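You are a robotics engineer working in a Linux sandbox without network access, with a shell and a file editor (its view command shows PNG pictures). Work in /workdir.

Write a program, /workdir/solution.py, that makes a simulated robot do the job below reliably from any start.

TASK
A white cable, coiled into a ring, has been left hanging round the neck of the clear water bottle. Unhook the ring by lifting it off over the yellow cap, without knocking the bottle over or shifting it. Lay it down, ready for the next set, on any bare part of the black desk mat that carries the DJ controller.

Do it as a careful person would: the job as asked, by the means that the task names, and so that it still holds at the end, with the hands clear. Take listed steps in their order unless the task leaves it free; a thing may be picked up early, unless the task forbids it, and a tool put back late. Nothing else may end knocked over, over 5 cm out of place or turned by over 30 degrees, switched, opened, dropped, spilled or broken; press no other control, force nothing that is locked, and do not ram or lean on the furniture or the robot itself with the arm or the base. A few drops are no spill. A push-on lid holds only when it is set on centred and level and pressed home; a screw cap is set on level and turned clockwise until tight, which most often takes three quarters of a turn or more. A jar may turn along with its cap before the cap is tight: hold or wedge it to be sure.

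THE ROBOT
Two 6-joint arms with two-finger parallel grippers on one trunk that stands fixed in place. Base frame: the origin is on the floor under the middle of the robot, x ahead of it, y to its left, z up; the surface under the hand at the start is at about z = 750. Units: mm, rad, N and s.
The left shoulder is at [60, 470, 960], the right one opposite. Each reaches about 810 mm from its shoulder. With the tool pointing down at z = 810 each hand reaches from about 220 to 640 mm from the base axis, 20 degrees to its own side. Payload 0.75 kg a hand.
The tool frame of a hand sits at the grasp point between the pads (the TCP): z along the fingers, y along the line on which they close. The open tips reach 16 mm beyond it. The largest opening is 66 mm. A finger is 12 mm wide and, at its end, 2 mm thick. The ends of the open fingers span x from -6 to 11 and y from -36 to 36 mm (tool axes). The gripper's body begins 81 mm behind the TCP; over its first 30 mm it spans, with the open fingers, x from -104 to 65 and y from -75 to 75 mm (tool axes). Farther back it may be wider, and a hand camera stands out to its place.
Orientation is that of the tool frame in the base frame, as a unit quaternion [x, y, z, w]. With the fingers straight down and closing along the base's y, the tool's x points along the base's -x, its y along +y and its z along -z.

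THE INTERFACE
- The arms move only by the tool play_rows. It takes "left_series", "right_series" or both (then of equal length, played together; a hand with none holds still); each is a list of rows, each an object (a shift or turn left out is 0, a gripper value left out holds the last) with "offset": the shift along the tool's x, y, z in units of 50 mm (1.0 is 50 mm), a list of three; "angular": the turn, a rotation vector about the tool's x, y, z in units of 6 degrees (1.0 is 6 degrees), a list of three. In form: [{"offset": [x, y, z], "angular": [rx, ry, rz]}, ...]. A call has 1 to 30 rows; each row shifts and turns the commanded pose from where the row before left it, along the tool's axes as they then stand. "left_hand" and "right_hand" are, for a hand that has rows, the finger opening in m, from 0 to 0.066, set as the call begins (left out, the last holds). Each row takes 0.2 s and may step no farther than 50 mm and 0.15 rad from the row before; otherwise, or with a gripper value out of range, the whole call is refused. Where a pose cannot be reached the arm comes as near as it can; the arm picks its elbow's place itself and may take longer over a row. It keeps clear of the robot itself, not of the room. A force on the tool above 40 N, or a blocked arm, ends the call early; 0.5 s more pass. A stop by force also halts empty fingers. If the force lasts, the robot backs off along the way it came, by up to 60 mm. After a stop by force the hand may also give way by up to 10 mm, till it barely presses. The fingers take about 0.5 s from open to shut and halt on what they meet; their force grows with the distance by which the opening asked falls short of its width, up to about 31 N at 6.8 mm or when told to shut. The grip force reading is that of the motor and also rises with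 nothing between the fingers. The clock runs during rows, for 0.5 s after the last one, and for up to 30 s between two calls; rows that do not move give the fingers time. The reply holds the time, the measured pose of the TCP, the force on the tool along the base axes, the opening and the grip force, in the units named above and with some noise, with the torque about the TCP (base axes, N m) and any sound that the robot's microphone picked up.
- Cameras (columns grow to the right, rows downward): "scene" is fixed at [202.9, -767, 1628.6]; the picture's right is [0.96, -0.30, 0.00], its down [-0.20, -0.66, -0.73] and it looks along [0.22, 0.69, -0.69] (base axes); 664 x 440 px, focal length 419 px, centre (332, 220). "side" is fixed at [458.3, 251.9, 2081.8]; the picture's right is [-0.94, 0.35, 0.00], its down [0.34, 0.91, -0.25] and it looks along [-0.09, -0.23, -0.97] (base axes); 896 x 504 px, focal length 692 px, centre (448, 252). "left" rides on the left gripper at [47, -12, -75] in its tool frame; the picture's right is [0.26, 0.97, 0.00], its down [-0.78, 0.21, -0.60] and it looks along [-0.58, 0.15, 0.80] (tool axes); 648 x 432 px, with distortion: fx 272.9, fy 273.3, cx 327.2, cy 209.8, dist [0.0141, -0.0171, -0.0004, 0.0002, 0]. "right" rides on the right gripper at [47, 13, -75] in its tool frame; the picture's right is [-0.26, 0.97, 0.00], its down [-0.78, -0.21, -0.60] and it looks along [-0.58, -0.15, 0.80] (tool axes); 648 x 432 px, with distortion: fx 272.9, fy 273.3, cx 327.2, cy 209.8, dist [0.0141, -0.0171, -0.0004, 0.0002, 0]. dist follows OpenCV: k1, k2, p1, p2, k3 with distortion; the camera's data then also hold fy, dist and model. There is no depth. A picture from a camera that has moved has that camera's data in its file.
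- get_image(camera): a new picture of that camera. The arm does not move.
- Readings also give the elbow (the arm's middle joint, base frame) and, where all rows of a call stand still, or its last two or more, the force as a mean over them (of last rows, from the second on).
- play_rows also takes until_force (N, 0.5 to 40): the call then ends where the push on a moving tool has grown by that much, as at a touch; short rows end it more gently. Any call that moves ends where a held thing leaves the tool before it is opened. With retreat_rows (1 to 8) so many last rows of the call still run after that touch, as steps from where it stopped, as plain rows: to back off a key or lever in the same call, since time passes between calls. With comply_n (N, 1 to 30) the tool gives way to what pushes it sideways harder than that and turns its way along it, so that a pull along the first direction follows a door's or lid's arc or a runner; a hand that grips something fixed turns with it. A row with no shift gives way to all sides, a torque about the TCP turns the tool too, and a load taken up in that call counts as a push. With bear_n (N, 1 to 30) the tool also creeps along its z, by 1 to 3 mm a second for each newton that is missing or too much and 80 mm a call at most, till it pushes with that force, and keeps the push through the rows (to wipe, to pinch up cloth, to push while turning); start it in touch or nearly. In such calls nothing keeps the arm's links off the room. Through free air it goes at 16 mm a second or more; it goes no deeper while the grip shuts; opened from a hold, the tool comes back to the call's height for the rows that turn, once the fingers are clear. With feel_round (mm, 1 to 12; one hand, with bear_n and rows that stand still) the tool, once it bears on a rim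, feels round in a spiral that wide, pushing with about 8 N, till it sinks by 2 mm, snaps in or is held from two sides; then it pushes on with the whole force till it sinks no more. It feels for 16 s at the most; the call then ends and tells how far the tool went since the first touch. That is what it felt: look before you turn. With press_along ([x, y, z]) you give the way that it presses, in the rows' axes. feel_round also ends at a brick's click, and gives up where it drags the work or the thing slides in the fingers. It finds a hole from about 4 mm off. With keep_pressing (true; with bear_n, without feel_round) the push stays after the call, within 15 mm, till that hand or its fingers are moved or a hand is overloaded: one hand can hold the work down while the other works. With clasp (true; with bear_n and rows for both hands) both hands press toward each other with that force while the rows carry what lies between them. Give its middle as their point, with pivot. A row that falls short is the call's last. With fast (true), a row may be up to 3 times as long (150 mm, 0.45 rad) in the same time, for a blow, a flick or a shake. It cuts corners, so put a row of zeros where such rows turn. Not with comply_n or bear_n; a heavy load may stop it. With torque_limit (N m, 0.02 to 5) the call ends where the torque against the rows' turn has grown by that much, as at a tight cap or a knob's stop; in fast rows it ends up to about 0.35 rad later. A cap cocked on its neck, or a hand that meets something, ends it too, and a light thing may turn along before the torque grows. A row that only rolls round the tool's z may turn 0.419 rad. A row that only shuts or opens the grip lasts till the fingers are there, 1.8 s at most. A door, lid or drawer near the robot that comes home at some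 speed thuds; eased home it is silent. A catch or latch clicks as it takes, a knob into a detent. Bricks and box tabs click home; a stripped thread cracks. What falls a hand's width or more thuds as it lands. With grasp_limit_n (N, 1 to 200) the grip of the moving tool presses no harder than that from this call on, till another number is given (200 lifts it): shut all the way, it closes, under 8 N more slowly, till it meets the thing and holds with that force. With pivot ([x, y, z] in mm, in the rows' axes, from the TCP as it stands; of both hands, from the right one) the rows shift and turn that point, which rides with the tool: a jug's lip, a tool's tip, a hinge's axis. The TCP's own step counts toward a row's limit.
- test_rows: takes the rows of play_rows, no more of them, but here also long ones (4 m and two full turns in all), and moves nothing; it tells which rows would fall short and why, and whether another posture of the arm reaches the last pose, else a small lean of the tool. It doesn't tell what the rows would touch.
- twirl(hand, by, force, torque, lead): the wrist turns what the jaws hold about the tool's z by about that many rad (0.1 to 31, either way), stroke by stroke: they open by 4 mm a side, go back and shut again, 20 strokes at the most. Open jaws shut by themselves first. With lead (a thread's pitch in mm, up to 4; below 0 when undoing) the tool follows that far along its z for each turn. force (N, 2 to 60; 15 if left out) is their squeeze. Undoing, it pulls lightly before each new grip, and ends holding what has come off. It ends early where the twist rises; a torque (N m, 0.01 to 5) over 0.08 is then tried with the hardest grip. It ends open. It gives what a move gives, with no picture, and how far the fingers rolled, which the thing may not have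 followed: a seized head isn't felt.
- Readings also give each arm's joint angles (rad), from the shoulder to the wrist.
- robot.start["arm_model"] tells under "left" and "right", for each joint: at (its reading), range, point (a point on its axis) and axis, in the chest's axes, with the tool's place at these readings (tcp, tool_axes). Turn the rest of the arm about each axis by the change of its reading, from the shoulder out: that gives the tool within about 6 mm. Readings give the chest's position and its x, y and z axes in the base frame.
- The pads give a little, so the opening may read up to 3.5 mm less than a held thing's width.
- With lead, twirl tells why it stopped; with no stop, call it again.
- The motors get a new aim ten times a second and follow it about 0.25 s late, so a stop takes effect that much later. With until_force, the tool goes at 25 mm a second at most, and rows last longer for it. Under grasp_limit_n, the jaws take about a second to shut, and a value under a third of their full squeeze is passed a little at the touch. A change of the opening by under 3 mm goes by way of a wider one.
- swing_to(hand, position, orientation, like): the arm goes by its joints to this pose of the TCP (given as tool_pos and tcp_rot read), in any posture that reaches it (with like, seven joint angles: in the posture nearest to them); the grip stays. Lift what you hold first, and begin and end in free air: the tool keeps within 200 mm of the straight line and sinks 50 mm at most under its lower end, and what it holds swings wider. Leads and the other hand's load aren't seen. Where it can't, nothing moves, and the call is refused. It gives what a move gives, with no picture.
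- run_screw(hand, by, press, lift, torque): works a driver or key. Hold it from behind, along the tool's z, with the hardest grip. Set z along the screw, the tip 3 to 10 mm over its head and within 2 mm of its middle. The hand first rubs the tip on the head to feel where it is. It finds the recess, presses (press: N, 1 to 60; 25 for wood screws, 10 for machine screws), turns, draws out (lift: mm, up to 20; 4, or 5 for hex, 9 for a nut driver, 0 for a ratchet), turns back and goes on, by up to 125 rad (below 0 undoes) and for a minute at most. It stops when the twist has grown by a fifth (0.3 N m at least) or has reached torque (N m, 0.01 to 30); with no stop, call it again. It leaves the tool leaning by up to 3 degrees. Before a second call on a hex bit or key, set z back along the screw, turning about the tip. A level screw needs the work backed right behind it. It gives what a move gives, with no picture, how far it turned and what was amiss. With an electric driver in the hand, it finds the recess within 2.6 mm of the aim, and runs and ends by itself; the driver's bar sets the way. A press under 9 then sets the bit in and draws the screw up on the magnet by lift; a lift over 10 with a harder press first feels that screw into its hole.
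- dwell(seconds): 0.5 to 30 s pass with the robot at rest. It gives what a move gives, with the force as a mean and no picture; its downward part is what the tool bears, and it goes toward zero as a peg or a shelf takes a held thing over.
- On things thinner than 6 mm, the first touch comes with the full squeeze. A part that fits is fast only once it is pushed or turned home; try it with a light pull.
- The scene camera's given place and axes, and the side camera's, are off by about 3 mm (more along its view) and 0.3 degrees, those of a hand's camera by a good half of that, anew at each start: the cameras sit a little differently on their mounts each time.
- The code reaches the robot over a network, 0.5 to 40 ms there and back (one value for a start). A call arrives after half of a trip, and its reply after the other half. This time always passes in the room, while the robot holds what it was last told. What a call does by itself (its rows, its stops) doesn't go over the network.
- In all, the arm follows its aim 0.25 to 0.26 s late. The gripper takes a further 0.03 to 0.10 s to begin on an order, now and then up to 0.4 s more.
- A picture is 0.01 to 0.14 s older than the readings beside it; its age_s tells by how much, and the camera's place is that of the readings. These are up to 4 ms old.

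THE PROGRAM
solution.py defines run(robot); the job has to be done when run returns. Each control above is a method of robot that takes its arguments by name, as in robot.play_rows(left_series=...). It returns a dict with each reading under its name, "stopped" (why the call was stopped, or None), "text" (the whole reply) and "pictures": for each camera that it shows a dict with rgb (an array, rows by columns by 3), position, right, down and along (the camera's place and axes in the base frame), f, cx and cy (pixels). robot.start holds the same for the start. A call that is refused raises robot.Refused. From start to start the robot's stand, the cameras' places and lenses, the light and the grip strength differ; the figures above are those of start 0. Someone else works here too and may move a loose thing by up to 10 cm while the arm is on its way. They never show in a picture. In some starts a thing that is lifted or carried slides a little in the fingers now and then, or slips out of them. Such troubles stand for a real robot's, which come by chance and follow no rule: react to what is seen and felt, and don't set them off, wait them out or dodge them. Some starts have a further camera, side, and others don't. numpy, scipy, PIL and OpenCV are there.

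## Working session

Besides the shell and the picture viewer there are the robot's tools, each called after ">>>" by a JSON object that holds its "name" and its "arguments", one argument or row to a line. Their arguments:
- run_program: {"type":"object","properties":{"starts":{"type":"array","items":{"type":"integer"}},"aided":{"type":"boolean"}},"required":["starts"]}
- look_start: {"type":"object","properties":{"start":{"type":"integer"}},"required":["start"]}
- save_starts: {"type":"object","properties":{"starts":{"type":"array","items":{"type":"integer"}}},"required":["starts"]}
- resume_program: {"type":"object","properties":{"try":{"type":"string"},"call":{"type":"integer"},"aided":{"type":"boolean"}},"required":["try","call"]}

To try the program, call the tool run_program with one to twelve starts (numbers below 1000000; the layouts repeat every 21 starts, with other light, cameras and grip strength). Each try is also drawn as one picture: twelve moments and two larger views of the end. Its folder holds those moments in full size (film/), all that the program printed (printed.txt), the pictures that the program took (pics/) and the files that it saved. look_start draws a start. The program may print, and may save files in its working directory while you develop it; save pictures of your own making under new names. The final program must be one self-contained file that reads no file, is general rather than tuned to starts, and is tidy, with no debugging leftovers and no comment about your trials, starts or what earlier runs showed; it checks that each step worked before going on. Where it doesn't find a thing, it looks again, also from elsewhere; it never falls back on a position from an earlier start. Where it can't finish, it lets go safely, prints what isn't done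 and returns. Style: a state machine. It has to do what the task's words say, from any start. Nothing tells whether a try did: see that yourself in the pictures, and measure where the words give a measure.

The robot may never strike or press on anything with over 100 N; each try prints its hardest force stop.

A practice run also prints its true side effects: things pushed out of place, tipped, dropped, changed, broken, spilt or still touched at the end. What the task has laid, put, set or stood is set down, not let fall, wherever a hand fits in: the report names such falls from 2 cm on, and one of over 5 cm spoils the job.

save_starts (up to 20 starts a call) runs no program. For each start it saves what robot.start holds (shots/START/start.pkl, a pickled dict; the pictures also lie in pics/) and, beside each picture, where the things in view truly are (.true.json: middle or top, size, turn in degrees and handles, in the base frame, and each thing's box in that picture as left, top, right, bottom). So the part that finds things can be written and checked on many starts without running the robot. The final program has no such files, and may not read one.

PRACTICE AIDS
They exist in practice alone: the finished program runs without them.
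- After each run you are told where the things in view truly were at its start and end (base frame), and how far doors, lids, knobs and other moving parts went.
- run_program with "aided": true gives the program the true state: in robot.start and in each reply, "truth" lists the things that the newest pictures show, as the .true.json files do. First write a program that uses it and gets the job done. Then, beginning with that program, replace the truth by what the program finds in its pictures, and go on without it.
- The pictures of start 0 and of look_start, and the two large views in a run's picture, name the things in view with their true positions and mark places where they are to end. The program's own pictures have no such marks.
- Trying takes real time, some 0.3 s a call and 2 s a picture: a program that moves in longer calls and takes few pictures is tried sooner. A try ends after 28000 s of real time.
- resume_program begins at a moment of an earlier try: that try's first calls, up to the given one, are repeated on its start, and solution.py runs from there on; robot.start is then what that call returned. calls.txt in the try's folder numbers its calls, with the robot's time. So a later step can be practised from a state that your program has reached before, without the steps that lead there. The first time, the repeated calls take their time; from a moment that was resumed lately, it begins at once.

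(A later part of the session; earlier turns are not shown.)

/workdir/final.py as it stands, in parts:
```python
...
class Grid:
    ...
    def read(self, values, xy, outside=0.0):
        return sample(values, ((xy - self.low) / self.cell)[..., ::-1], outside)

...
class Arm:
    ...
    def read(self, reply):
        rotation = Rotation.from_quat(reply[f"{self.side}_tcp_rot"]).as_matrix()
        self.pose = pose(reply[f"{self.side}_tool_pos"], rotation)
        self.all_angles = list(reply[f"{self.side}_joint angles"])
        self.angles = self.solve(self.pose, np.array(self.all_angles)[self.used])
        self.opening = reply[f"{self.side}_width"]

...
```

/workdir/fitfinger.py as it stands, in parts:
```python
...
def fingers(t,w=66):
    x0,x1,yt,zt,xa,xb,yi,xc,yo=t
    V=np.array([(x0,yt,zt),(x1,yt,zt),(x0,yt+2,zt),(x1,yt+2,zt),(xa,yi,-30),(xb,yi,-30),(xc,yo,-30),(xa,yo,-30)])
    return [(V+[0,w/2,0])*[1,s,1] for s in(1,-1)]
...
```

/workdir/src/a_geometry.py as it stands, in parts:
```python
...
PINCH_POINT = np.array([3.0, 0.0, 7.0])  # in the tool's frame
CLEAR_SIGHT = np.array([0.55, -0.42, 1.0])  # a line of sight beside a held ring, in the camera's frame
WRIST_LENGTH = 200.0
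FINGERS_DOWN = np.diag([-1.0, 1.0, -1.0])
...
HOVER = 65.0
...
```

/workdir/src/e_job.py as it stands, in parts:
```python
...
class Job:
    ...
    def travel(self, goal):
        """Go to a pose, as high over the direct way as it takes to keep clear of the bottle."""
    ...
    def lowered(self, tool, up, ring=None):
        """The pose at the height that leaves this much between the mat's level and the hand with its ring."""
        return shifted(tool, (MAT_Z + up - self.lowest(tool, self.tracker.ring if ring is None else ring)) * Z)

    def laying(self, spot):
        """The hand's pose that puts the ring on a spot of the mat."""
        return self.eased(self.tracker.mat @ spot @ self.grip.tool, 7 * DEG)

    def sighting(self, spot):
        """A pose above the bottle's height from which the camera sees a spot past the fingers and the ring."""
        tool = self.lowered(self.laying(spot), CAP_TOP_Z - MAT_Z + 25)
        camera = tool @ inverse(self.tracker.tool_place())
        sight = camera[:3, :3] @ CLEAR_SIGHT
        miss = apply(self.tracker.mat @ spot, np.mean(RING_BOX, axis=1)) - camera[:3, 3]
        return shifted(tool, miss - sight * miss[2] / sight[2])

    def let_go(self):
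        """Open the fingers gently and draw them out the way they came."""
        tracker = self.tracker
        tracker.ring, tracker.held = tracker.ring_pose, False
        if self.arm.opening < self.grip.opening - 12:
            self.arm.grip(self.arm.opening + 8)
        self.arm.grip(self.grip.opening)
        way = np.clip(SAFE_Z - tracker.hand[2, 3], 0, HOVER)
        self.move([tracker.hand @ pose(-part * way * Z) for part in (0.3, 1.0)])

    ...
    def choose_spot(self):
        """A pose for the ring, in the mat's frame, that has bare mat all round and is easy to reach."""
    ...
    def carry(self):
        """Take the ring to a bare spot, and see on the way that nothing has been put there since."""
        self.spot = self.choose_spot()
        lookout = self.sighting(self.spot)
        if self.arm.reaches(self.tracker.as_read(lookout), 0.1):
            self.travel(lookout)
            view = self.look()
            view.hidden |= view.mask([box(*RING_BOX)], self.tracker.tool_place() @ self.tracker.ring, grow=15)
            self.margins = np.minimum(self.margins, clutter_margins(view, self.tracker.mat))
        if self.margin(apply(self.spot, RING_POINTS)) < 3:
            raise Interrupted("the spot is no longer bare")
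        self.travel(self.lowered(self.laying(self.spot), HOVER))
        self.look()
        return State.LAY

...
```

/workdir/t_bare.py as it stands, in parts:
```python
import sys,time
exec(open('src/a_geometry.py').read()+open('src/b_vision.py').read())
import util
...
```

View /workdir/m.png

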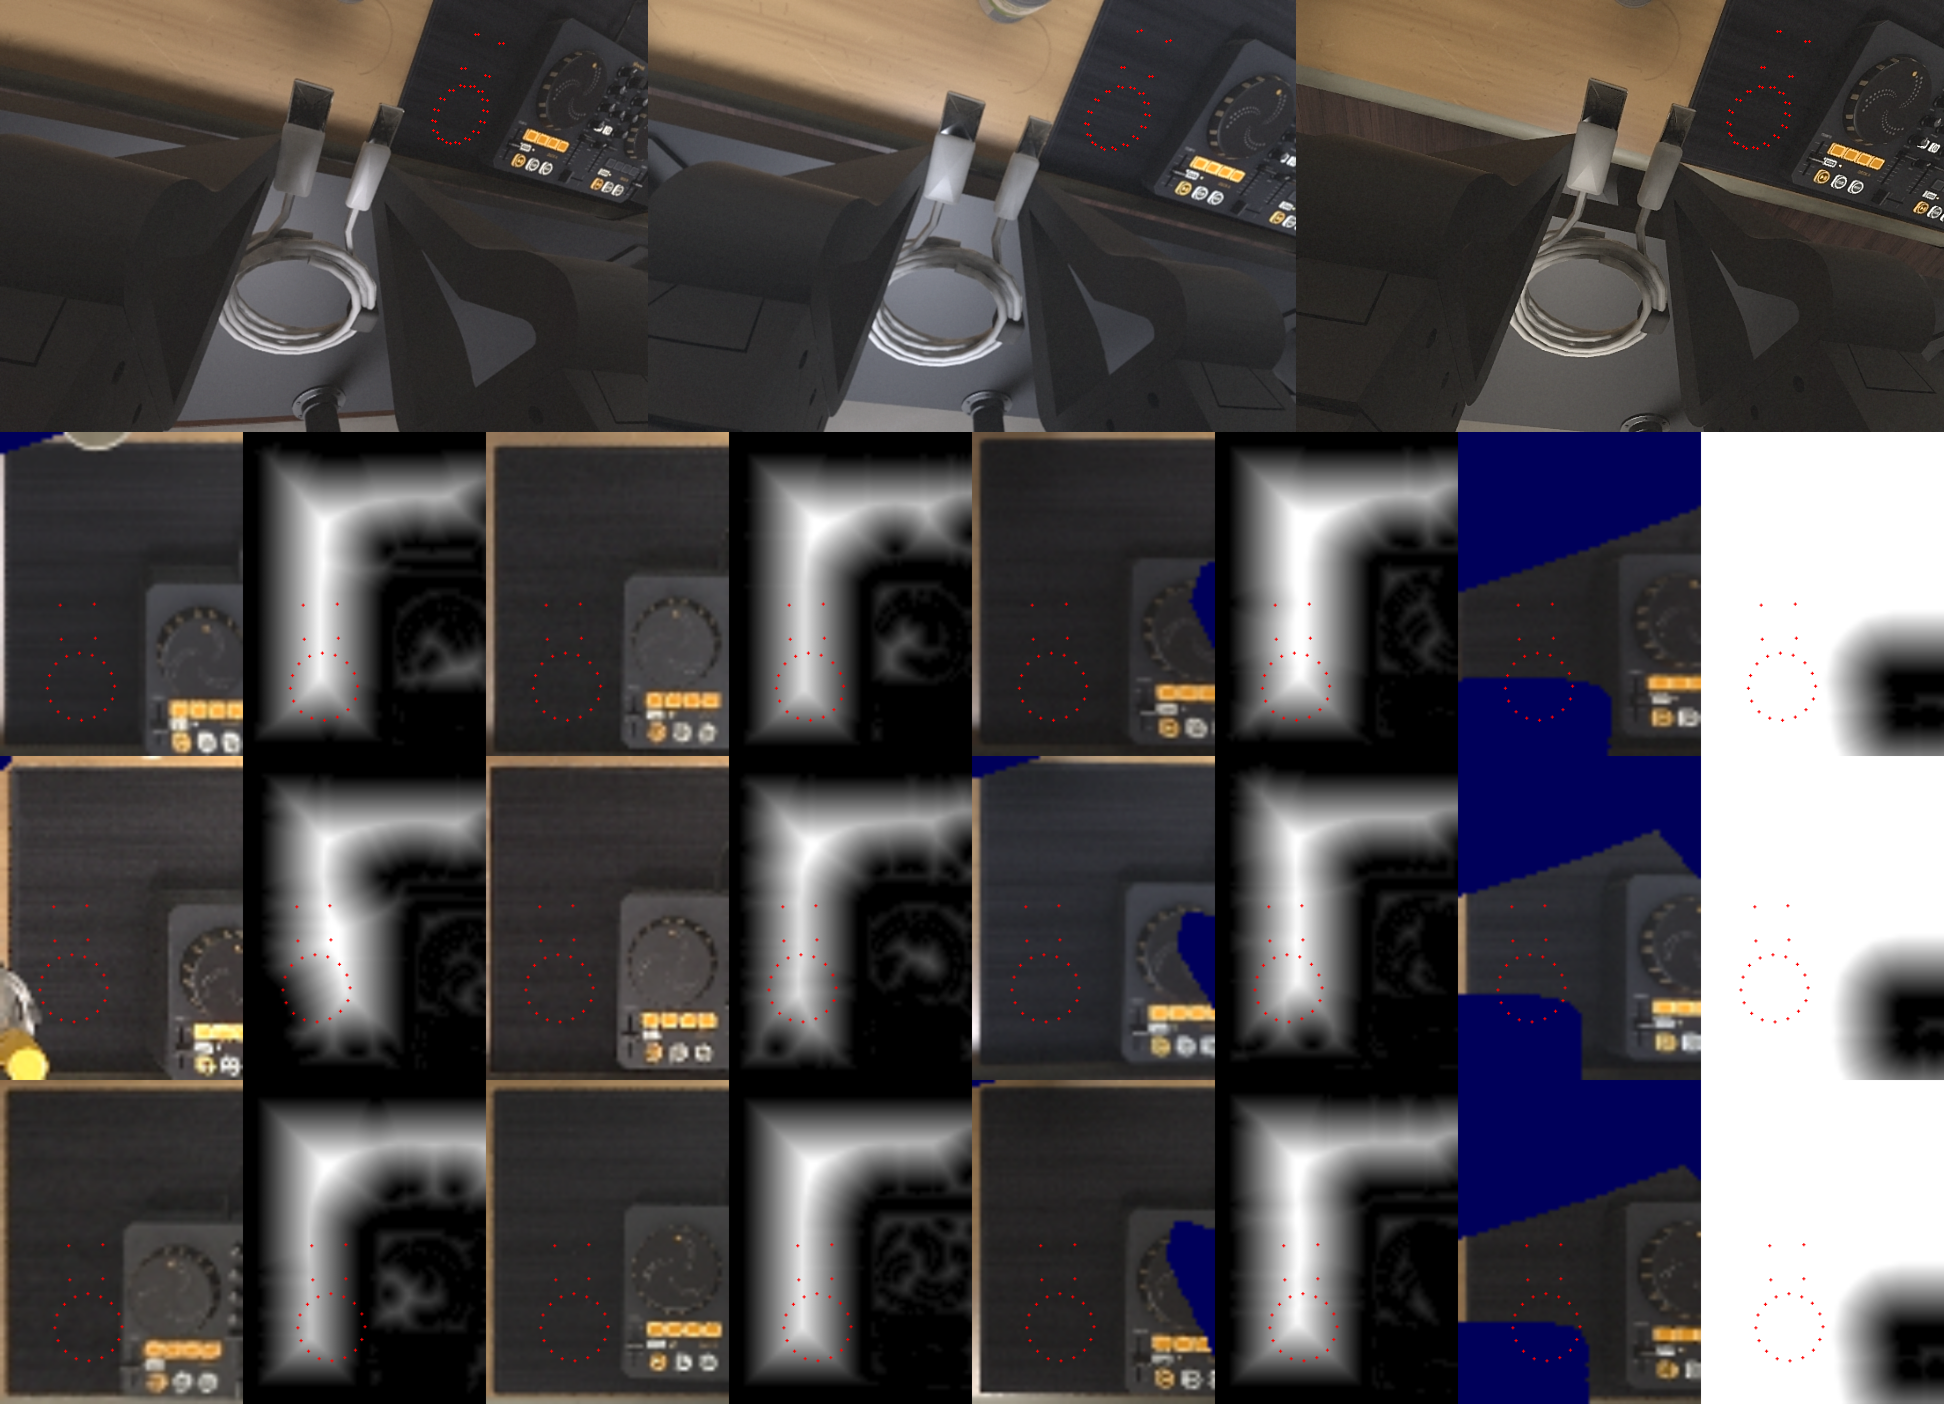

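```bash
cd /workdir; python - <<'E'
p='src/e_job.py'; s=open(p).read()
def rep(a,b):
    global s
    assert s.count(a)==1,(s.count(a),a)
    s=s.replace(a,b)
a=s.index('    def sighting(self, spot):'); b=s.index('    def let_go(self):'); s=s[:a]+s[b:]
a=s.index('        """Take the ring to a bare spot'); b=s.index('        self.travel(self.lowered(self.laying(self.spot), HOVER))')
s=s[:a]+'''        """Take the ring to above a bare spot, and see that it is still in the fingers."""
        self.spot = self.choose_spot()
'''+s[b:]
open(p,'w').write(s)
p='src/a_geometry.py'; s=open(p).read()
rep('''CLEAR_SIGHT = np.array([0.55, -0.42, 1.0])  # a line of sight beside a held ring, in the camera's frame
''','')
open(p,'w').write(s)
E
./mk.sh
```

```text
1319 solution.py
```

>>> {"name": "run_program", "arguments": {
  "starts": [1001,2002,3003,4004,5005,6006,7007,8008,9009,10010,11011,12012]
}}

```text
start 1001: the program ran to its end; ended at 77 s after 62 calls; force stops 0; side effects: none; picture: runs/011_start1001/film.png
truly, at the start (base frame, mm): coiled cable middle [393.0, 150.0, 906.0], turned 1.0 degrees; desk mat middle [364.0, -237.0, 751.0], turned -90.0 degrees; left jog wheel middle [329.0, -152.0, 793.0], turned to -0.0 degrees (shut 0.0, open 360.0); left bass knob middle [328.0, -216.0, 794.0], turned to -0.0 degrees (shut -140.0, open 140.0); left filter knob middle [305.0, -216.0, 794.0], turned to -0.0 degrees (shut -140.0, open 140.0); left treble knob middle [350.0, -217.0, 794.0], turned to -0.0 degrees (shut -140.0, open 140.0); left deck second pad middle [268.0, -149.0, 787.0], slid to -0.0 (shut 0.0, open 2.0); left channel fader middle [285.0, -217.0, 792.0], slid to 36.0 (shut 0.0, open 36.0); left deck third pad middle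 [268.0, -169.0, 787.0], slid to -0.0 (shut 0.0, open 2.0); left deck first pad middle [269.0, -130.0, 787.0], slid to -0.0 (shut 0.0, open 2.0); left gain knob middle [373.0, -217.0, 794.0], turned to 40.0 degrees (shut -140.0, open 140.0); left deck fourth pad middle [268.0, -188.0, 787.0], slid to -0.0 (shut 0.0, open 2.0); headphone level knob middle [326.0, -242.0, 793.0], turned to -0.0 degrees (shut -140.0, open 140.0); left pad mode key middle [253.0, -130.0, 787.0], slid to -0.0 (shut 0.0, open 2.0); left tempo fader middle [252.0, -108.0, 791.0], slid to 18.0 (shut 0.0, open 36.0); main level knob middle [283.0, -242.0, 793.0], turned to 50.0 degrees (shut -140.0, open 140.0)
truly, at the end (base frame, mm): coiled cable middle [282.0, -38.0, 760.0], turned 1.0 degrees; desk mat middle [365.0, -237.0, 751.0], turned -90.0 degrees; lid middle [370.0, 150.0, 960.0], turned -90.0 degrees; water bottle middle [370.0, 150.0, 856.0], turned -90.0 degrees; speaker volume down key middle [327.0, -688.0, 817.0], slid to -0.0 (shut 0.0, open 2.0); speaker volume up key middle [318.0, -701.0, 817.0], slid to -0.0 (shut 0.0, open 2.0); speaker pairing key middle [308.0, -713.0, 817.0], slid to -0.0 (shut 0.0, open 2.0); speaker power key middle [299.0, -726.0, 817.0], slid to -0.0 (shut 0.0, open 2.0); sixth sample pad middle [225.0, -605.0, 774.0], slid to -0.0 (shut 0.0, open 2.0); second sample pad middle [249.0, -623.0, 774.0], slid to -0.0 (shut 0.0, open 2.0); seventh sample pad middle [205.0, -630.0, 774.0], slid to -0.0 (shut 0.0, open 2.0); third sample pad middle [229.0, -649.0, 774.0], slid to -0.0 (shut 0.0, open 2.0); fifth sample pad middle [245.0, -579.0, 774.0], slid to -0.0 (shut 0.0, open 2.0); first sample pad middle [269.0, -597.0, 774.0], slid to -0.0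 (shut 0.0, open 2.0); roll mode key middle [273.0, -641.0, 774.0], slid to -0.0 (shut 0.0, open 2.0); eighth sample pad middle [185.0, -656.0, 774.0], slid to -0.0 (shut 0.0, open 2.0)
truly, parts that move: left jog wheel turns from 0 (shut) to 360 (open) degrees: -0 at the start, -0 to -0 on the way, 0 at the end; left bass knob turns from -140 (shut) to 140 (open) degrees: -0 at the start, -0 to -0 on the way, 0 at the end; left filter knob turns from -140 (shut) to 140 (open) degrees: -0 at the start, -0 to -0 on the way, 0 at the end; left treble knob turns from -140 (shut) to 140 (open) degrees: -0 at the start, -0 to -0 on the way, 0 at the end; left deck second pad slides from 0 (shut) to 2 (open) mm: -0 at the start, -0 to -0 on the way, -0 at the end; left channel fader slides from 0 (shut) to 36 (open) mm: 36 at the start, 36 to 36 on the way, 36 at the end; left deck third pad slides from 0 (shut) to 2 (open) mm: -0 at the start, -0 to -0 on the way, -0 at the end; left deck first pad slides from 0 (shut) to 2 (open) mm: -0 at the start, -0 to -0 on the way, -0 at the end
The ring lies on the bare mat.

start 2002: the program ran to its end; ended at 81 s after 61 calls; force stops 0; side effects: none; picture: runs/011_start2002/film.png
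truly, at the start (base frame, mm): coiled cable middle [393.0, 100.0, 906.0], turned 1.0 degrees; desk mat middle [364.0, -287.0, 751.0], turned -90.0 degrees; lid middle [370.0, 100.0, 960.0], turned -90.0 degrees; water bottle middle [370.0, 100.0, 856.0], turned -90.0 degrees; left bass knob middle [328.0, -266.0, 794.0], turned to -0.0 degrees (shut -140.0, open 140.0); left treble knob middle [350.0, -267.0, 794.0], turned to -0.0 degrees (shut -140.0, open 140.0); left filter knob middle [305.0, -266.0, 794.0], turned to -0.0 degrees (shut -140.0, open 140.0); headphone level knob middle [326.0, -292.0, 793.0], turned to -0.0 degrees (shut -140.0, open 140.0); left gain knob middle [373.0, -267.0, 794.0], turned to 40.0 degrees (shut -140.0, open 140.0); browse knob middle [368.0, -293.0, 794.0], turned to -0.0 degrees (shut 0.0, open 360.0); left channel fader middle [285.0, -267.0, 792.0], slid to 36.0 (shut 0.0, open 36.0); right bass knob middle [327.0, -318.0, 794.0], turned to -0.0 degrees (shut -140.0, open 140.0); main level knob middle [283.0, -292.0, 793.0], turned to 50.0 degrees (shut -140.0, open 140.0); right treble knob middle [350.0, -319.0, 794.0], turned to -0.0 degrees (shut -140.0, open 140.0); left jog wheel middle [329.0, -202.0, 793.0], turned to -0.0 degrees (shut 0.0, open 360.0); right filter knob middle [305.0, -318.0, 794.0], turned to -0.0 degrees (shut -140.0, open 140.0)
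truly, at the end (base frame, mm): coiled cable middle [286.0, -80.0, 760.0], turned 1.0 degrees; desk mat middle [365.0, -287.0, 751.0], turned -90.0 degrees; lid middle [370.0, 100.0, 960.0], turned -90.0 degrees; water bottle middle [370.0, 100.0, 856.0], turned -90.0 degrees; slim mixer right fader middle [263.0, -536.0, 792.0], slid to 4.1 (shut 0.0, open 42.0); slim mixer crossfader middle [238.0, -524.0, 792.0], slid to 36.0 (shut 0.0, open 36.0); fifth sample pad middle [245.0, -629.0, 774.0], slid to -0.0 (shut 0.0, open 2.0); fourth bank key middle [255.0, -600.0, 773.0], slid to -0.0 (shut 0.0, open 2.0); speaker volume down key middle [327.0, -738.0, 817.0], slid to -0.0 (shut 0.0, open 2.0); sixth sample pad middle [225.0, -655.0, 774.0], slid to -0.0 (shut 0.0, open 2.0); third bank key middle [268.0, -610.0, 773.0], slid to -0.0 (shut 0.0, open 2.0); first sample pad middle [269.0, -647.0, 774.0], slid to -0.0 (shut 0.0, open 2.0); speaker volume up key middle [317.0, -751.0, 817.0], slid to -0.0 (shut 0.0, open 2.0); second bank key middle [282.0, -620.0, 774.0], slid to -0.0 (shut 0.0, open 2.0); second sample pad middle [249.0, -673.0, 774.0], slid to -0.0 (shut 0.0, open 2.0); seventh sample pad middle [205.0, -680.0, 774.0], slid to -0.0 (shut 0.0, open 2.0)
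truly, parts that move: left bass knob turns from -140 (shut) to 140 (open) degrees: -0 at the start, -0 to -0 on the way, -0 at the end; left treble knob turns from -140 (shut) to 140 (open) degrees: -0 at the start, -0 to -0 on the way, -0 at the end; left filter knob turns from -140 (shut) to 140 (open) degrees: -0 at the start, -0 to -0 on the way, -0 at the end; headphone level knob turns from -140 (shut) to 140 (open) degrees: -0 at the start, -0 to -0 on the way, -0 at the end; left gain knob turns from -140 (shut) to 140 (open) degrees: 40 at the start, 40 to 40 on the way, 40 at the end; browse knob turns from 0 (shut) to 360 (open) degrees: -0 at the start, -0 to -0 on the way, -0 at the end; left channel fader slides from 0 (shut) to 36 (open) mm: 36 at the start, 36 to 36 on the way, 36 at the end; right bass knob turns from -140 (shut) to 140 (open) degrees: -0 at the start, -0 to -0 on the way, -0 at the end
The ring lies on the bare mat.

start 3003: the program ran to its end; ended at 87 s after 69 calls; force stops 0; side effects: none; picture: runs/011_start3003/film.png
truly, at the start (base frame, mm): coiled cable middle [443.0, 200.0, 906.0], turned 1.0 degrees; desk mat middle [414.0, -187.0, 751.0], turned -90.0 degrees; lid middle [420.0, 200.0, 960.0], turned -90.0 degrees; water bottle middle [420.0, 200.0, 856.0], turned -90.0 degrees; main level knob middle [333.0, -192.0, 793.0], turned to 50.0 degrees (shut -140.0, open 140.0); left channel fader middle [335.0, -167.0, 792.0], slid to 36.0 (shut 0.0, open 36.0); left filter knob middle [355.0, -166.0, 794.0], turned to -0.0 degrees (shut -140.0, open 140.0); crossfader middle [281.0, -171.0, 792.0], slid to 0.8 (shut 0.0, open 42.0); left bass knob middle [378.0, -166.0, 794.0], turned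 to -0.0 degrees (shut -140.0, open 140.0); left deck fourth pad middle [318.0, -138.0, 787.0], slid to -0.0 (shut 0.0, open 2.0); right channel fader middle [335.0, -216.0, 792.0], slid to 36.0 (shut 0.0, open 36.0); right filter knob middle [355.0, -218.0, 794.0], turned to -0.0 degrees (shut -140.0, open 140.0); headphone level knob middle [376.0, -192.0, 793.0], turned to -0.0 degrees (shut -140.0, open 140.0); left beat key middle [284.0, -134.0, 787.0], slid to -0.0 (shut 0.0, open 2.0); left listen key middle [355.0, -183.0, 787.0], slid to -0.0 (shut 0.0, open 2.0); left deck third pad middle [318.0, -119.0, 787.0], slid to -0.0 (shut 0.0, open 2.0)
truly, at the end (base frame, mm): coiled cable middle [341.0, 14.0, 760.0], turned 1.0 degrees; desk mat middle [415.0, -187.0, 751.0], turned -90.0 degrees; lid middle [420.0, 200.0, 960.0], turned -90.0 degrees; water bottle middle [420.0, 200.0, 856.0], turned -90.0 degrees; speaker power key middle [349.0, -676.0, 817.0], slid to -0.0 (shut 0.0, open 2.0); speaker pairing key middle [358.0, -663.0, 817.0], slid to -0.0 (shut 0.0, open 2.0); speaker volume up key middle [368.0, -651.0, 817.0], slid to -0.0 (shut 0.0, open 2.0); eighth sample pad middle [235.0, -606.0, 774.0], slid to -0.0 (shut 0.0, open 2.0); pad controller shift key middle [210.0, -624.0, 773.0], slid to -0.0 (shut 0.0, open 2.0); pad controller tap key middle [224.0, -634.0, 773.0], slid to -0.0 (shut 0.0, open 2.0); speaker volume down key middle [377.0, -638.0, 817.0], slid to -0.0 (shut 0.0, open 2.0); pad controller mute key middle [237.0, -644.0, 773.0], slid to -0.0 (shut 0.0, open 2.0); fourth sample pad middle [260.0, -625.0, 774.0], slid to -0.0 (shut 0.0, open 2.0); loop length knob middle [269.0, -669.0, 779.0], turned to 0.0 degrees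 (shut -140.0, open 140.0); pad controller stop key middle [250.0, -654.0, 773.0], slid to -0.0 (shut 0.0, open 2.0); seventh sample pad middle [255.0, -580.0, 774.0], slid to -0.0 (shut 0.0, open 2.0)
truly, parts that move: main level knob turns from -140 (shut) to 140 (open) degrees: 50 at the start, 50 to 50 on the way, 50 at the end; left channel fader slides from 0 (shut) to 36 (open) mm: 36 at the start, 36 to 36 on the way, 36 at the end; left filter knob turns from -140 (shut) to 140 (open) degrees: -0 at the start, -0 to -0 on the way, 0 at the end; crossfader slides from 0 (shut) to 42 (open) mm: 0.8 at the start, 0.8 to 0.8 on the way, 0.8 at the end; left bass knob turns from -140 (shut) to 140 (open) degrees: -0 at the start, -0 to -0 on the way, 0 at the end; left deck fourth pad slides from 0 (shut) to 2 (open) mm: -0 at the start, -0 to -0 on the way, -0 at the end; right channel fader slides from 0 (shut) to 36 (open) mm: 36 at the start, 36 to 36 on the way, 36 at the end; right filter knob turns from -140 (shut) to 140 (open) degrees: -0 at the start, -0 to -0 on the way, -0 at the end
The ring lies on the bare mat.

start 4004: the program ran to its end; ended at 85 s after 65 calls; force stops 0; side effects: none; picture: runs/011_start4004/film.png
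truly, at the start (base frame, mm): coiled cable middle [393.0, 150.0, 906.0], turned 1.0 degrees; desk mat middle [364.0, -237.0, 751.0], turned -90.0 degrees; lid middle [370.0, 150.0, 960.0], turned -90.0 degrees; left treble knob middle [350.0, -217.0, 794.0], turned to -0.0 degrees (shut -140.0, open 140.0); browse knob middle [368.0, -243.0, 794.0], turned to -0.0 degrees (shut 0.0, open 360.0); left gain knob middle [373.0, -217.0, 794.0], turned to 40.0 degrees (shut -140.0, open 140.0); left bass knob middle [328.0, -216.0, 794.0], turned to -0.0 degrees (shut -140.0, open 140.0); headphone level knob middle [326.0, -242.0, 793.0], turned to -0.0 degrees (shut -140.0, open 140.0); right treble knob middle [350.0, -269.0, 794.0], turned to -0.0 degrees (shut -140.0, open 140.0); right gain knob middle [372.0, -269.0, 794.0], turned to 40.0 degrees (shut -140.0, open 140.0); left filter knob middle [305.0, -216.0, 794.0], turned to -0.0 degrees (shut -140.0, open 140.0); right bass knob middle [327.0, -268.0, 794.0], turned to -0.0 degrees (shut -140.0, open 140.0); left load key middle [347.0, -236.0, 787.0], slid to -0.0 (shut 0.0, open 2.0); right load key middle [347.0, -249.0, 787.0], slid to -0.0 (shut 0.0, open 2.0); right filter knob middle [305.0, -268.0, 794.0], turned to -0.0 degrees (shut -140.0, open 140.0); main level knob middle [283.0, -242.0, 793.0], turned to 50.0 degrees (shut -140.0, open 140.0)
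truly, at the end (base frame, mm): coiled cable middle [293.0, -29.0, 760.0], turned 0.0 degrees; desk mat middle [365.0, -237.0, 751.0], turned -90.0 degrees; lid middle [370.0, 150.0, 960.0], turned -90.0 degrees; water bottle middle [370.0, 150.0, 856.0], turned -90.0 degrees; speaker volume down key middle [327.0, -688.0, 817.0], slid to -0.0 (shut 0.0, open 2.0); speaker volume up key middle [318.0, -701.0, 817.0], slid to -0.0 (shut 0.0, open 2.0); speaker pairing key middle [308.0, -713.0, 817.0], slid to -0.0 (shut 0.0, open 2.0); speaker power key middle [299.0, -726.0, 817.0], slid to -0.0 (shut 0.0, open 2.0); sixth sample pad middle [225.0, -605.0, 774.0], slid to -0.0 (shut 0.0, open 2.0); second sample pad middle [249.0, -623.0, 774.0], slid to -0.0 (shut 0.0, open 2.0); seventh sample pad middle [205.0, -630.0, 774.0], slid to -0.0 (shut 0.0, open 2.0); third sample pad middle [229.0, -649.0, 774.0], slid to -0.0 (shut 0.0, open 2.0); fifth sample pad middle [245.0, -579.0, 774.0], slid to -0.0 (shut 0.0, open 2.0); first sample pad middle [269.0, -597.0, 774.0], slid to -0.0 (shut 0.0, open 2.0); roll mode key middle [273.0, -641.0, 774.0], slid to -0.0 (shut 0.0, open 2.0); eighth sample pad middle [185.0, -656.0, 774.0], slid to -0.0 (shut 0.0, open 2.0)
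truly, parts that move: left treble knob turns from -140 (shut) to 140 (open) degrees: -0 at the start, -0 to -0 on the way, 0 at the end; browse knob turns from 0 (shut) to 360 (open) degrees: -0 at the start, -0 to -0 on the way, -0 at the end; left gain knob turns from -140 (shut) to 140 (open) degrees: 40 at the start, 40 to 40 on the way, 40 at the end; left bass knob turns from -140 (shut) to 140 (open) degrees: -0 at the start, -0 to -0 on the way, 0 at the end; headphone level knob turns from -140 (shut) to 140 (open) degrees: -0 at the start, -0 to -0 on the way, -0 at the end; right treble knob turns from -140 (shut) to 140 (open) degrees: -0 at the start, -0 to -0 on the way, -0 at the end; right gain knob turns from -140 (shut) to 140 (open) degrees: 40 at the start, 40 to 40 on the way, 40 at the end; left filter knob turns from -140 (shut) to 140 (open) degrees: -0 at the start, -0 to -0 on the way, 0 at the end
The ring lies on the bare mat.

start 5005: the program ran to its end; ended at 85 s after 65 calls; force stops 0; side effects: none; picture: runs/011_start5005/film.png
truly, at the start (base frame, mm): coiled cable middle [393.0, 100.0, 906.0], turned 1.0 degrees; desk mat middle [364.0, -287.0, 751.0], turned -90.0 degrees; lid middle [370.0, 100.0, 960.0], turned -90.0 degrees; water bottle middle [370.0, 100.0, 856.0], turned -90.0 degrees; left tempo fader middle [252.0, -158.0, 791.0], slid to 18.0 (shut 0.0, open 36.0); left jog wheel middle [329.0, -202.0, 793.0], turned to -0.0 degrees (shut 0.0, open 360.0); left deck second pad middle [268.0, -199.0, 787.0], slid to -0.0 (shut 0.0, open 2.0); left deck first pad middle [269.0, -180.0, 787.0], slid to -0.0 (shut 0.0, open 2.0); left filter knob middle [305.0, -266.0, 794.0], turned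 to -0.0 degrees (shut -140.0, open 140.0); left deck third pad middle [268.0, -219.0, 787.0], slid to -0.0 (shut 0.0, open 2.0); left bass knob middle [328.0, -266.0, 794.0], turned to -0.0 degrees (shut -140.0, open 140.0); left pad mode key middle [253.0, -180.0, 787.0], slid to -0.0 (shut 0.0, open 2.0); left channel fader middle [285.0, -267.0, 792.0], slid to 36.0 (shut 0.0, open 36.0); left deck fourth pad middle [268.0, -238.0, 787.0], slid to -0.0 (shut 0.0, open 2.0); left treble knob middle [350.0, -267.0, 794.0], turned to -0.0 degrees (shut -140.0, open 140.0); left play key middle [235.0, -182.0, 787.0], slid to -0.0 (shut 0.0, open 2.0)
truly, at the end (base frame, mm): coiled cable middle [291.0, -81.0, 760.0], turned 2.0 degrees; desk mat middle [364.0, -287.0, 751.0], turned -90.0 degrees; lid middle [370.0, 100.0, 960.0], turned -90.0 degrees; water bottle middle [370.0, 100.0, 856.0], turned -90.0 degrees; slim mixer right fader middle [263.0, -536.0, 792.0], slid to 4.1 (shut 0.0, open 42.0); slim mixer crossfader middle [238.0, -524.0, 792.0], slid to 36.0 (shut 0.0, open 36.0); fifth sample pad middle [245.0, -629.0, 774.0], slid to -0.0 (shut 0.0, open 2.0); speaker volume down key middle [327.0, -738.0, 817.0], slid to -0.0 (shut 0.0, open 2.0); fourth bank key middle [255.0, -600.0, 773.0], slid to -0.0 (shut 0.0, open 2.0); sixth sample pad middle [225.0, -655.0, 774.0], slid to -0.0 (shut 0.0, open 2.0); third bank key middle [269.0, -610.0, 773.0], slid to -0.0 (shut 0.0, open 2.0); speaker volume up key middle [318.0, -751.0, 817.0], slid to -0.0 (shut 0.0, open 2.0); first sample pad middle [269.0, -647.0, 774.0], slid to -0.0 (shut 0.0, open 2.0); second bank key middle [282.0, -620.0, 774.0], slid to -0.0 (shut 0.0, open 2.0); second sample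 pad middle [249.0, -673.0, 774.0], slid to -0.0 (shut 0.0, open 2.0); speaker pairing key middle [308.0, -763.0, 817.0], slid to -0.0 (shut 0.0, open 2.0)
truly, parts that move: left tempo fader slides from 0 (shut) to 36 (open) mm: 18 at the start, 18 to 18 on the way, 18 at the end; left jog wheel turns from 0 (shut) to 360 (open) degrees: -0 at the start, -0 to -0 on the way, 0 at the end; left deck second pad slides from 0 (shut) to 2 (open) mm: -0 at the start, -0 to -0 on the way, -0 at the end; left deck first pad slides from 0 (shut) to 2 (open) mm: -0 at the start, -0 to -0 on the way, -0 at the end; left filter knob turns from -140 (shut) to 140 (open) degrees: -0 at the start, -0 to -0 on the way, 0 at the end; left deck third pad slides from 0 (shut) to 2 (open) mm: -0 at the start, -0 to -0 on the way, -0 at the end; left bass knob turns from -140 (shut) to 140 (open) degrees: -0 at the start, -0 to -0 on the way, 0 at the end; left pad mode key slides from 0 (shut) to 2 (open) mm: -0 at the start, -0 to -0 on the way, -0 at the end
The ring lies on the bare mat.

start 6006: the program ran to its end; ended at 80 s after 59 calls; force stops 1, the hardest at 40 N; side effects: none; picture: runs/011_start6006/film.png
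truly, at the start (base frame, mm): coiled cable middle [443.0, 200.0, 906.0], turned 1.0 degrees; desk mat middle [414.0, -187.0, 751.0], turned -90.0 degrees; lid middle [420.0, 200.0, 960.0], turned -90.0 degrees; main level knob middle [333.0, -192.0, 793.0], turned to 50.0 degrees (shut -140.0, open 140.0); left channel fader middle [335.0, -167.0, 792.0], slid to 36.0 (shut 0.0, open 36.0); left filter knob middle [355.0, -166.0, 794.0], turned to -0.0 degrees (shut -140.0, open 140.0); crossfader middle [281.0, -171.0, 792.0], slid to 0.8 (shut 0.0, open 42.0); left deck fourth pad middle [318.0, -138.0, 787.0], slid to -0.0 (shut 0.0, open 2.0); left bass knob middle [378.0, -166.0, 794.0], turned to -0.0 degrees (shut -140.0, open 140.0); right channel fader middle [335.0, -216.0, 792.0], slid to 36.0 (shut 0.0, open 36.0); right filter knob middle [355.0, -218.0, 794.0], turned to -0.0 degrees (shut -140.0, open 140.0); headphone level knob middle [376.0, -192.0, 793.0], turned to -0.0 degrees (shut -140.0, open 140.0); left beat key middle [284.0, -134.0, 787.0], slid to -0.0 (shut 0.0, open 2.0); left listen key middle [355.0, -183.0, 787.0], slid to -0.0 (shut 0.0, open 2.0); left deck third pad middle [318.0, -119.0, 787.0], slid to -0.0 (shut 0.0, open 2.0); right listen key middle [355.0, -201.0, 787.0], slid to -0.0 (shut 0.0, open 2.0)
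truly, at the end (base frame, mm): coiled cable middle [342.0, 18.0, 760.0], turned 6.0 degrees; desk mat middle [415.0, -187.0, 751.0], turned -90.0 degrees; lid middle [420.0, 200.0, 960.0], turned -90.0 degrees; water bottle middle [420.0, 200.0, 856.0], turned -90.0 degrees; speaker power key middle [349.0, -676.0, 817.0], slid to -0.0 (shut 0.0, open 2.0); speaker pairing key middle [358.0, -663.0, 817.0], slid to -0.0 (shut 0.0, open 2.0); speaker volume up key middle [367.0, -651.0, 817.0], slid to -0.0 (shut 0.0, open 2.0); speaker volume down key middle [377.0, -638.0, 817.0], slid to -0.0 (shut 0.0, open 2.0); eighth sample pad middle [235.0, -606.0, 774.0], slid to -0.0 (shut 0.0, open 2.0); pad controller shift key middle [210.0, -624.0, 773.0], slid to -0.0 (shut 0.0, open 2.0); pad controller tap key middle [223.0, -634.0, 773.0], slid to -0.0 (shut 0.0, open 2.0); pad controller mute key middle [237.0, -644.0, 773.0], slid to -0.0 (shut 0.0, open 2.0); fourth sample pad middle [259.0, -625.0, 774.0], slid to -0.0 (shut 0.0, open 2.0); loop length knob middle [269.0, -669.0, 779.0], turned to 0.0 degrees (shut -140.0, open 140.0); pad controller stop key middle [250.0, -654.0, 773.0], slid to -0.0 (shut 0.0, open 2.0); seventh sample pad middle [255.0, -580.0, 774.0], slid to -0.0 (shut 0.0, open 2.0)
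truly, parts that move: main level knob turns from -140 (shut) to 140 (open) degrees: 50 at the start, 50 to 50 on the way, 50 at the end; left channel fader slides from 0 (shut) to 36 (open) mm: 36 at the start, 36 to 36 on the way, 36 at the end; left filter knob turns from -140 (shut) to 140 (open) degrees: -0 at the start, -0 to -0 on the way, 0 at the end; crossfader slides from 0 (shut) to 42 (open) mm: 0.8 at the start, 0.8 to 0.8 on the way, 0.8 at the end; left deck fourth pad slides from 0 (shut) to 2 (open) mm: -0 at the start, -0 to -0 on the way, -0 at the end; left bass knob turns from -140 (shut) to 140 (open) degrees: -0 at the start, -0 to -0 on the way, 0 at the end; right channel fader slides from 0 (shut) to 36 (open) mm: 36 at the start, 36 to 36 on the way, 36 at the end; right filter knob turns from -140 (shut) to 140 (open) degrees: -0 at the start, -0 to -0 on the way, -0 at the end
LAY: stopped in row 1 (left hand): the force on the tool passed its limit at 40 N (the readings are from after the stop); the commanded pose is now the measured one
The ring lies on the bare mat.

start 7007: the program ran to its end; ended at 85 s after 63 calls; force stops 0; side effects: none; picture: runs/011_start7007/film.png
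truly, at the start (base frame, mm): coiled cable middle [393.0, 150.0, 906.0], turned 1.0 degrees; desk mat middle [364.0, -237.0, 751.0], turned -90.0 degrees; lid middle [370.0, 150.0, 960.0], turned -90.0 degrees; water bottle middle [370.0, 150.0, 856.0], turned -90.0 degrees; left tempo fader middle [252.0, -108.0, 791.0], slid to 18.0 (shut 0.0, open 36.0); left deck first pad middle [269.0, -130.0, 787.0], slid to -0.0 (shut 0.0, open 2.0); left pad mode key middle [253.0, -130.0, 787.0], slid to -0.0 (shut 0.0, open 2.0); left deck second pad middle [268.0, -149.0, 787.0], slid to -0.0 (shut 0.0, open 2.0); left play key middle [235.0, -132.0, 787.0], slid to -0.0 (shut 0.0, open 2.0); left jog wheel middle [329.0, -152.0, 793.0], turned to -0.0 degrees (shut 0.0, open 360.0); left deck third pad middle [268.0, -169.0, 787.0], slid to -0.0 (shut 0.0, open 2.0); left cue key middle [234.0, -158.0, 787.0], slid to -0.0 (shut 0.0, open 2.0); left deck fourth pad middle [268.0, -188.0, 787.0], slid to -0.0 (shut 0.0, open 2.0); left beat key middle [234.0, -184.0, 787.0], slid to -0.0 (shut 0.0, open 2.0); left filter knob middle [305.0, -216.0, 794.0], turned to -0.0 degrees (shut -140.0, open 140.0); left channel fader middle [285.0, -217.0, 792.0], slid to 36.0 (shut 0.0, open 36.0)
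truly, at the end (base frame, mm): coiled cable middle [285.0, -30.0, 760.0], turned 1.0 degrees; desk mat middle [365.0, -237.0, 751.0], turned -90.0 degrees; lid middle [370.0, 150.0, 960.0], turned -90.0 degrees; water bottle middle [370.0, 150.0, 856.0], turned -90.0 degrees; speaker volume down key middle [327.0, -688.0, 817.0], slid to -0.0 (shut 0.0, open 2.0); speaker volume up key middle [318.0, -701.0, 817.0], slid to -0.0 (shut 0.0, open 2.0); speaker pairing key middle [308.0, -713.0, 817.0], slid to -0.0 (shut 0.0, open 2.0); speaker power key middle [299.0, -726.0, 817.0], slid to -0.0 (shut 0.0, open 2.0); sixth sample pad middle [225.0, -605.0, 774.0], slid to -0.0 (shut 0.0, open 2.0); second sample pad middle [249.0, -623.0, 774.0], slid to -0.0 (shut 0.0, open 2.0); seventh sample pad middle [205.0, -630.0, 774.0], slid to -0.0 (shut 0.0, open 2.0); third sample pad middle [229.0, -649.0, 774.0], slid to -0.0 (shut 0.0, open 2.0); fifth sample pad middle [245.0, -579.0, 774.0], slid to -0.0 (shut 0.0, open 2.0); first sample pad middle [269.0, -597.0, 774.0], slid to -0.0 (shut 0.0, open 2.0); roll mode key middle [273.0, -641.0, 774.0], slid to -0.0 (shut 0.0, open 2.0); eighth sample pad middle [185.0, -656.0, 774.0], slid to -0.0 (shut 0.0, open 2.0)
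truly, parts that move: left tempo fader slides from 0 (shut) to 36 (open) mm: 18 at the start, 18 to 18 on the way, 18 at the end; left deck first pad slides from 0 (shut) to 2 (open) mm: -0 at the start, -0 to -0 on the way, -0 at the end; left pad mode key slides from 0 (shut) to 2 (open) mm: -0 at the start, -0 to -0 on the way, -0 at the end; left deck second pad slides from 0 (shut) to 2 (open) mm: -0 at the start, -0 to -0 on the way, -0 at the end; left play key slides from 0 (shut) to 2 (open) mm: -0 at the start, -0 to -0 on the way, -0 at the end; left jog wheel turns from 0 (shut) to 360 (open) degrees: -0 at the start, -0 to -0 on the way, -0 at the end; left deck third pad slides from 0 (shut) to 2 (open) mm: -0 at the start, -0 to -0 on the way, -0 at the end; left cue key slides from 0 (shut) to 2 (open) mm: -0 at the start, -0 to -0 on the way, -0 at the end
The ring lies on the bare mat.

start 8008: the program ran to its end; ended at 88 s after 67 calls; force stops 0; side effects: none; picture: runs/011_start8008/film.png
truly, at the start (base frame, mm): coiled cable middle [393.0, 100.0, 906.0], turned 1.0 degrees; desk mat middle [364.0, -287.0, 751.0], turned -90.0 degrees; lid middle [370.0, 100.0, 960.0], turned -90.0 degrees; water bottle middle [370.0, 100.0, 856.0], turned -90.0 degrees; left jog wheel middle [329.0, -202.0, 793.0], turned to -0.0 degrees (shut 0.0, open 360.0); left deck first pad middle [269.0, -180.0, 787.0], slid to -0.0 (shut 0.0, open 2.0); left deck second pad middle [268.0, -199.0, 787.0], slid to -0.0 (shut 0.0, open 2.0); left tempo fader middle [252.0, -158.0, 791.0], slid to 18.0 (shut 0.0, open 36.0); left filter knob middle [305.0, -266.0, 794.0], turned to -0.0 degrees (shut -140.0, open 140.0); left deck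 third pad middle [268.0, -219.0, 787.0], slid to -0.0 (shut 0.0, open 2.0); left pad mode key middle [253.0, -180.0, 787.0], slid to -0.0 (shut 0.0, open 2.0); left bass knob middle [328.0, -266.0, 794.0], turned to -0.0 degrees (shut -140.0, open 140.0); left deck fourth pad middle [268.0, -238.0, 787.0], slid to -0.0 (shut 0.0, open 2.0); left channel fader middle [285.0, -267.0, 792.0], slid to 36.0 (shut 0.0, open 36.0); left treble knob middle [350.0, -267.0, 794.0], turned to -0.0 degrees (shut -140.0, open 140.0); left play key middle [235.0, -182.0, 787.0], slid to -0.0 (shut 0.0, open 2.0)
truly, at the end (base frame, mm): coiled cable middle [289.0, -80.0, 760.0], turned 3.0 degrees; desk mat middle [365.0, -287.0, 751.0], turned -90.0 degrees; lid middle [370.0, 100.0, 960.0], turned -90.0 degrees; water bottle middle [370.0, 100.0, 856.0], turned -90.0 degrees; slim mixer right fader middle [263.0, -536.0, 792.0], slid to 4.1 (shut 0.0, open 42.0); slim mixer crossfader middle [239.0, -524.0, 792.0], slid to 36.0 (shut 0.0, open 36.0); fifth sample pad middle [245.0, -629.0, 774.0], slid to -0.0 (shut 0.0, open 2.0); speaker volume down key middle [327.0, -738.0, 817.0], slid to -0.0 (shut 0.0, open 2.0); fourth bank key middle [255.0, -600.0, 773.0], slid to -0.0 (shut 0.0, open 2.0); sixth sample pad middle [225.0, -655.0, 774.0], slid to -0.0 (shut 0.0, open 2.0); third bank key middle [269.0, -610.0, 773.0], slid to -0.0 (shut 0.0, open 2.0); first sample pad middle [269.0, -647.0, 774.0], slid to -0.0 (shut 0.0, open 2.0); speaker volume up key middle [318.0, -751.0, 817.0], slid to -0.0 (shut 0.0, open 2.0); second bank key middle [282.0, -620.0, 774.0], slid to -0.0 (shut 0.0, open 2.0); second sample pad middle [249.0, -673.0, 774.0], slid to -0.0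 (shut 0.0, open 2.0); seventh sample pad middle [205.0, -680.0, 774.0], slid to -0.0 (shut 0.0, open 2.0)
truly, parts that move: left jog wheel turns from 0 (shut) to 360 (open) degrees: -0 at the start, -0 to -0 on the way, -0 at the end; left deck first pad slides from 0 (shut) to 2 (open) mm: -0 at the start, -0 to -0 on the way, -0 at the end; left deck second pad slides from 0 (shut) to 2 (open) mm: -0 at the start, -0 to -0 on the way, -0 at the end; left tempo fader slides from 0 (shut) to 36 (open) mm: 18 at the start, 18 to 18 on the way, 18 at the end; left filter knob turns from -140 (shut) to 140 (open) degrees: -0 at the start, -0 to -0 on the way, -0 at the end; left deck third pad slides from 0 (shut) to 2 (open) mm: -0 at the start, -0 to -0 on the way, -0 at the end; left pad mode key slides from 0 (shut) to 2 (open) mm: -0 at the start, -0 to -0 on the way, -0 at the end; left bass knob turns from -140 (shut) to 140 (open) degrees: -0 at the start, -0 to -0 on the way, -0 at the end
The ring lies on the bare mat.

start 9009: the program ran to its end; ended at 83 s after 61 calls; force stops 0; side effects: none; picture: runs/011_start9009/film.png
truly, at the start (base frame, mm): coiled cable middle [443.0, 200.0, 906.0], turned 1.0 degrees; desk mat middle [414.0, -187.0, 751.0], turned -90.0 degrees; lid middle [420.0, 200.0, 960.0], turned -90.0 degrees; water bottle middle [420.0, 200.0, 856.0], turned -90.0 degrees; left jog wheel middle [379.0, -102.0, 793.0], turned to -0.0 degrees (shut 0.0, open 360.0); left filter knob middle [355.0, -166.0, 794.0], turned to -0.0 degrees (shut -140.0, open 140.0); left deck third pad middle [318.0, -119.0, 787.0], slid to -0.0 (shut 0.0, open 2.0); left deck second pad middle [318.0, -99.0, 787.0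], slid to -0.0 (shut 0.0, open 2.0); left channel fader middle [335.0, -167.0, 792.0], slid to 36.0 (shut 0.0, open 36.0); left deck fourth pad middle [318.0, -138.0, 787.0], slid to -0.0 (shut 0.0, open 2.0); left bass knob middle [378.0, -166.0, 794.0], turned to -0.0 degrees (shut -140.0, open 140.0); left deck first pad middle [319.0, -80.0, 787.0], slid to -0.0 (shut 0.0, open 2.0); left pad mode key middle [303.0, -80.0, 787.0], slid to -0.0 (shut 0.0, open 2.0); left tempo fader middle [302.0, -58.0, 791.0], slid to 18.0 (shut 0.0, open 36.0); left cue key middle [284.0, -108.0, 787.0], slid to -0.0 (shut 0.0, open 2.0); left beat key middle [284.0, -134.0, 787.0], slid to -0.0 (shut 0.0, open 2.0)
truly, at the end (base frame, mm): coiled cable middle [343.0, 8.0, 760.0], turned 0.0 degrees; desk mat middle [415.0, -187.0, 751.0], turned -90.0 degrees; lid middle [420.0, 200.0, 960.0], turned -90.0 degrees; water bottle middle [420.0, 200.0, 856.0], turned -90.0 degrees; speaker power key middle [349.0, -676.0, 817.0], slid to -0.0 (shut 0.0, open 2.0); speaker pairing key middle [358.0, -663.0, 817.0], slid to -0.0 (shut 0.0, open 2.0); speaker volume up key middle [368.0, -651.0, 817.0], slid to -0.0 (shut 0.0, open 2.0); speaker volume down key middle [377.0, -638.0, 817.0], slid to -0.0 (shut 0.0, open 2.0); eighth sample pad middle [235.0, -606.0, 774.0], slid to -0.0 (shut 0.0, open 2.0); pad controller tap key middle [224.0, -634.0, 773.0], slid to -0.0 (shut 0.0, open 2.0); pad controller shift key middle [210.0, -624.0, 773.0], slid to -0.0 (shut 0.0, open 2.0); pad controller mute key middle [237.0, -644.0, 773.0], slid to -0.0 (shut 0.0, open 2.0); fourth sample pad middle [260.0, -625.0, 774.0], slid to -0.0 (shut 0.0, open 2.0); loop length knob middle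 [269.0, -669.0, 779.0], turned to 0.0 degrees (shut -140.0, open 140.0); pad controller stop key middle [250.0, -654.0, 773.0], slid to -0.0 (shut 0.0, open 2.0); seventh sample pad middle [255.0, -580.0, 774.0], slid to -0.0 (shut 0.0, open 2.0)
truly, parts that move: left jog wheel turns from 0 (shut) to 360 (open) degrees: -0 at the start, -0 to -0 on the way, 0 at the end; left filter knob turns from -140 (shut) to 140 (open) degrees: -0 at the start, -0 to -0 on the way, 0 at the end; left deck third pad slides from 0 (shut) to 2 (open) mm: -0 at the start, -0 to -0 on the way, -0 at the end; left deck second pad slides from 0 (shut) to 2 (open) mm: -0 at the start, -0 to -0 on the way, -0 at the end; left channel fader slides from 0 (shut) to 36 (open) mm: 36 at the start, 36 to 36 on the way, 36 at the end; left deck fourth pad slides from 0 (shut) to 2 (open) mm: -0 at the start, -0 to -0 on the way, -0 at the end; left bass knob turns from -140 (shut) to 140 (open) degrees: -0 at the start, -0 to -0 on the way, 0 at the end; left deck first pad slides from 0 (shut) to 2 (open) mm: -0 at the start, -0 to -0 on the way, -0 at the end
The ring lies on the bare mat.

start 10010: the program ran to its end; ended at 89 s after 69 calls; force stops 0; side effects: none; picture: runs/011_start10010/film.png
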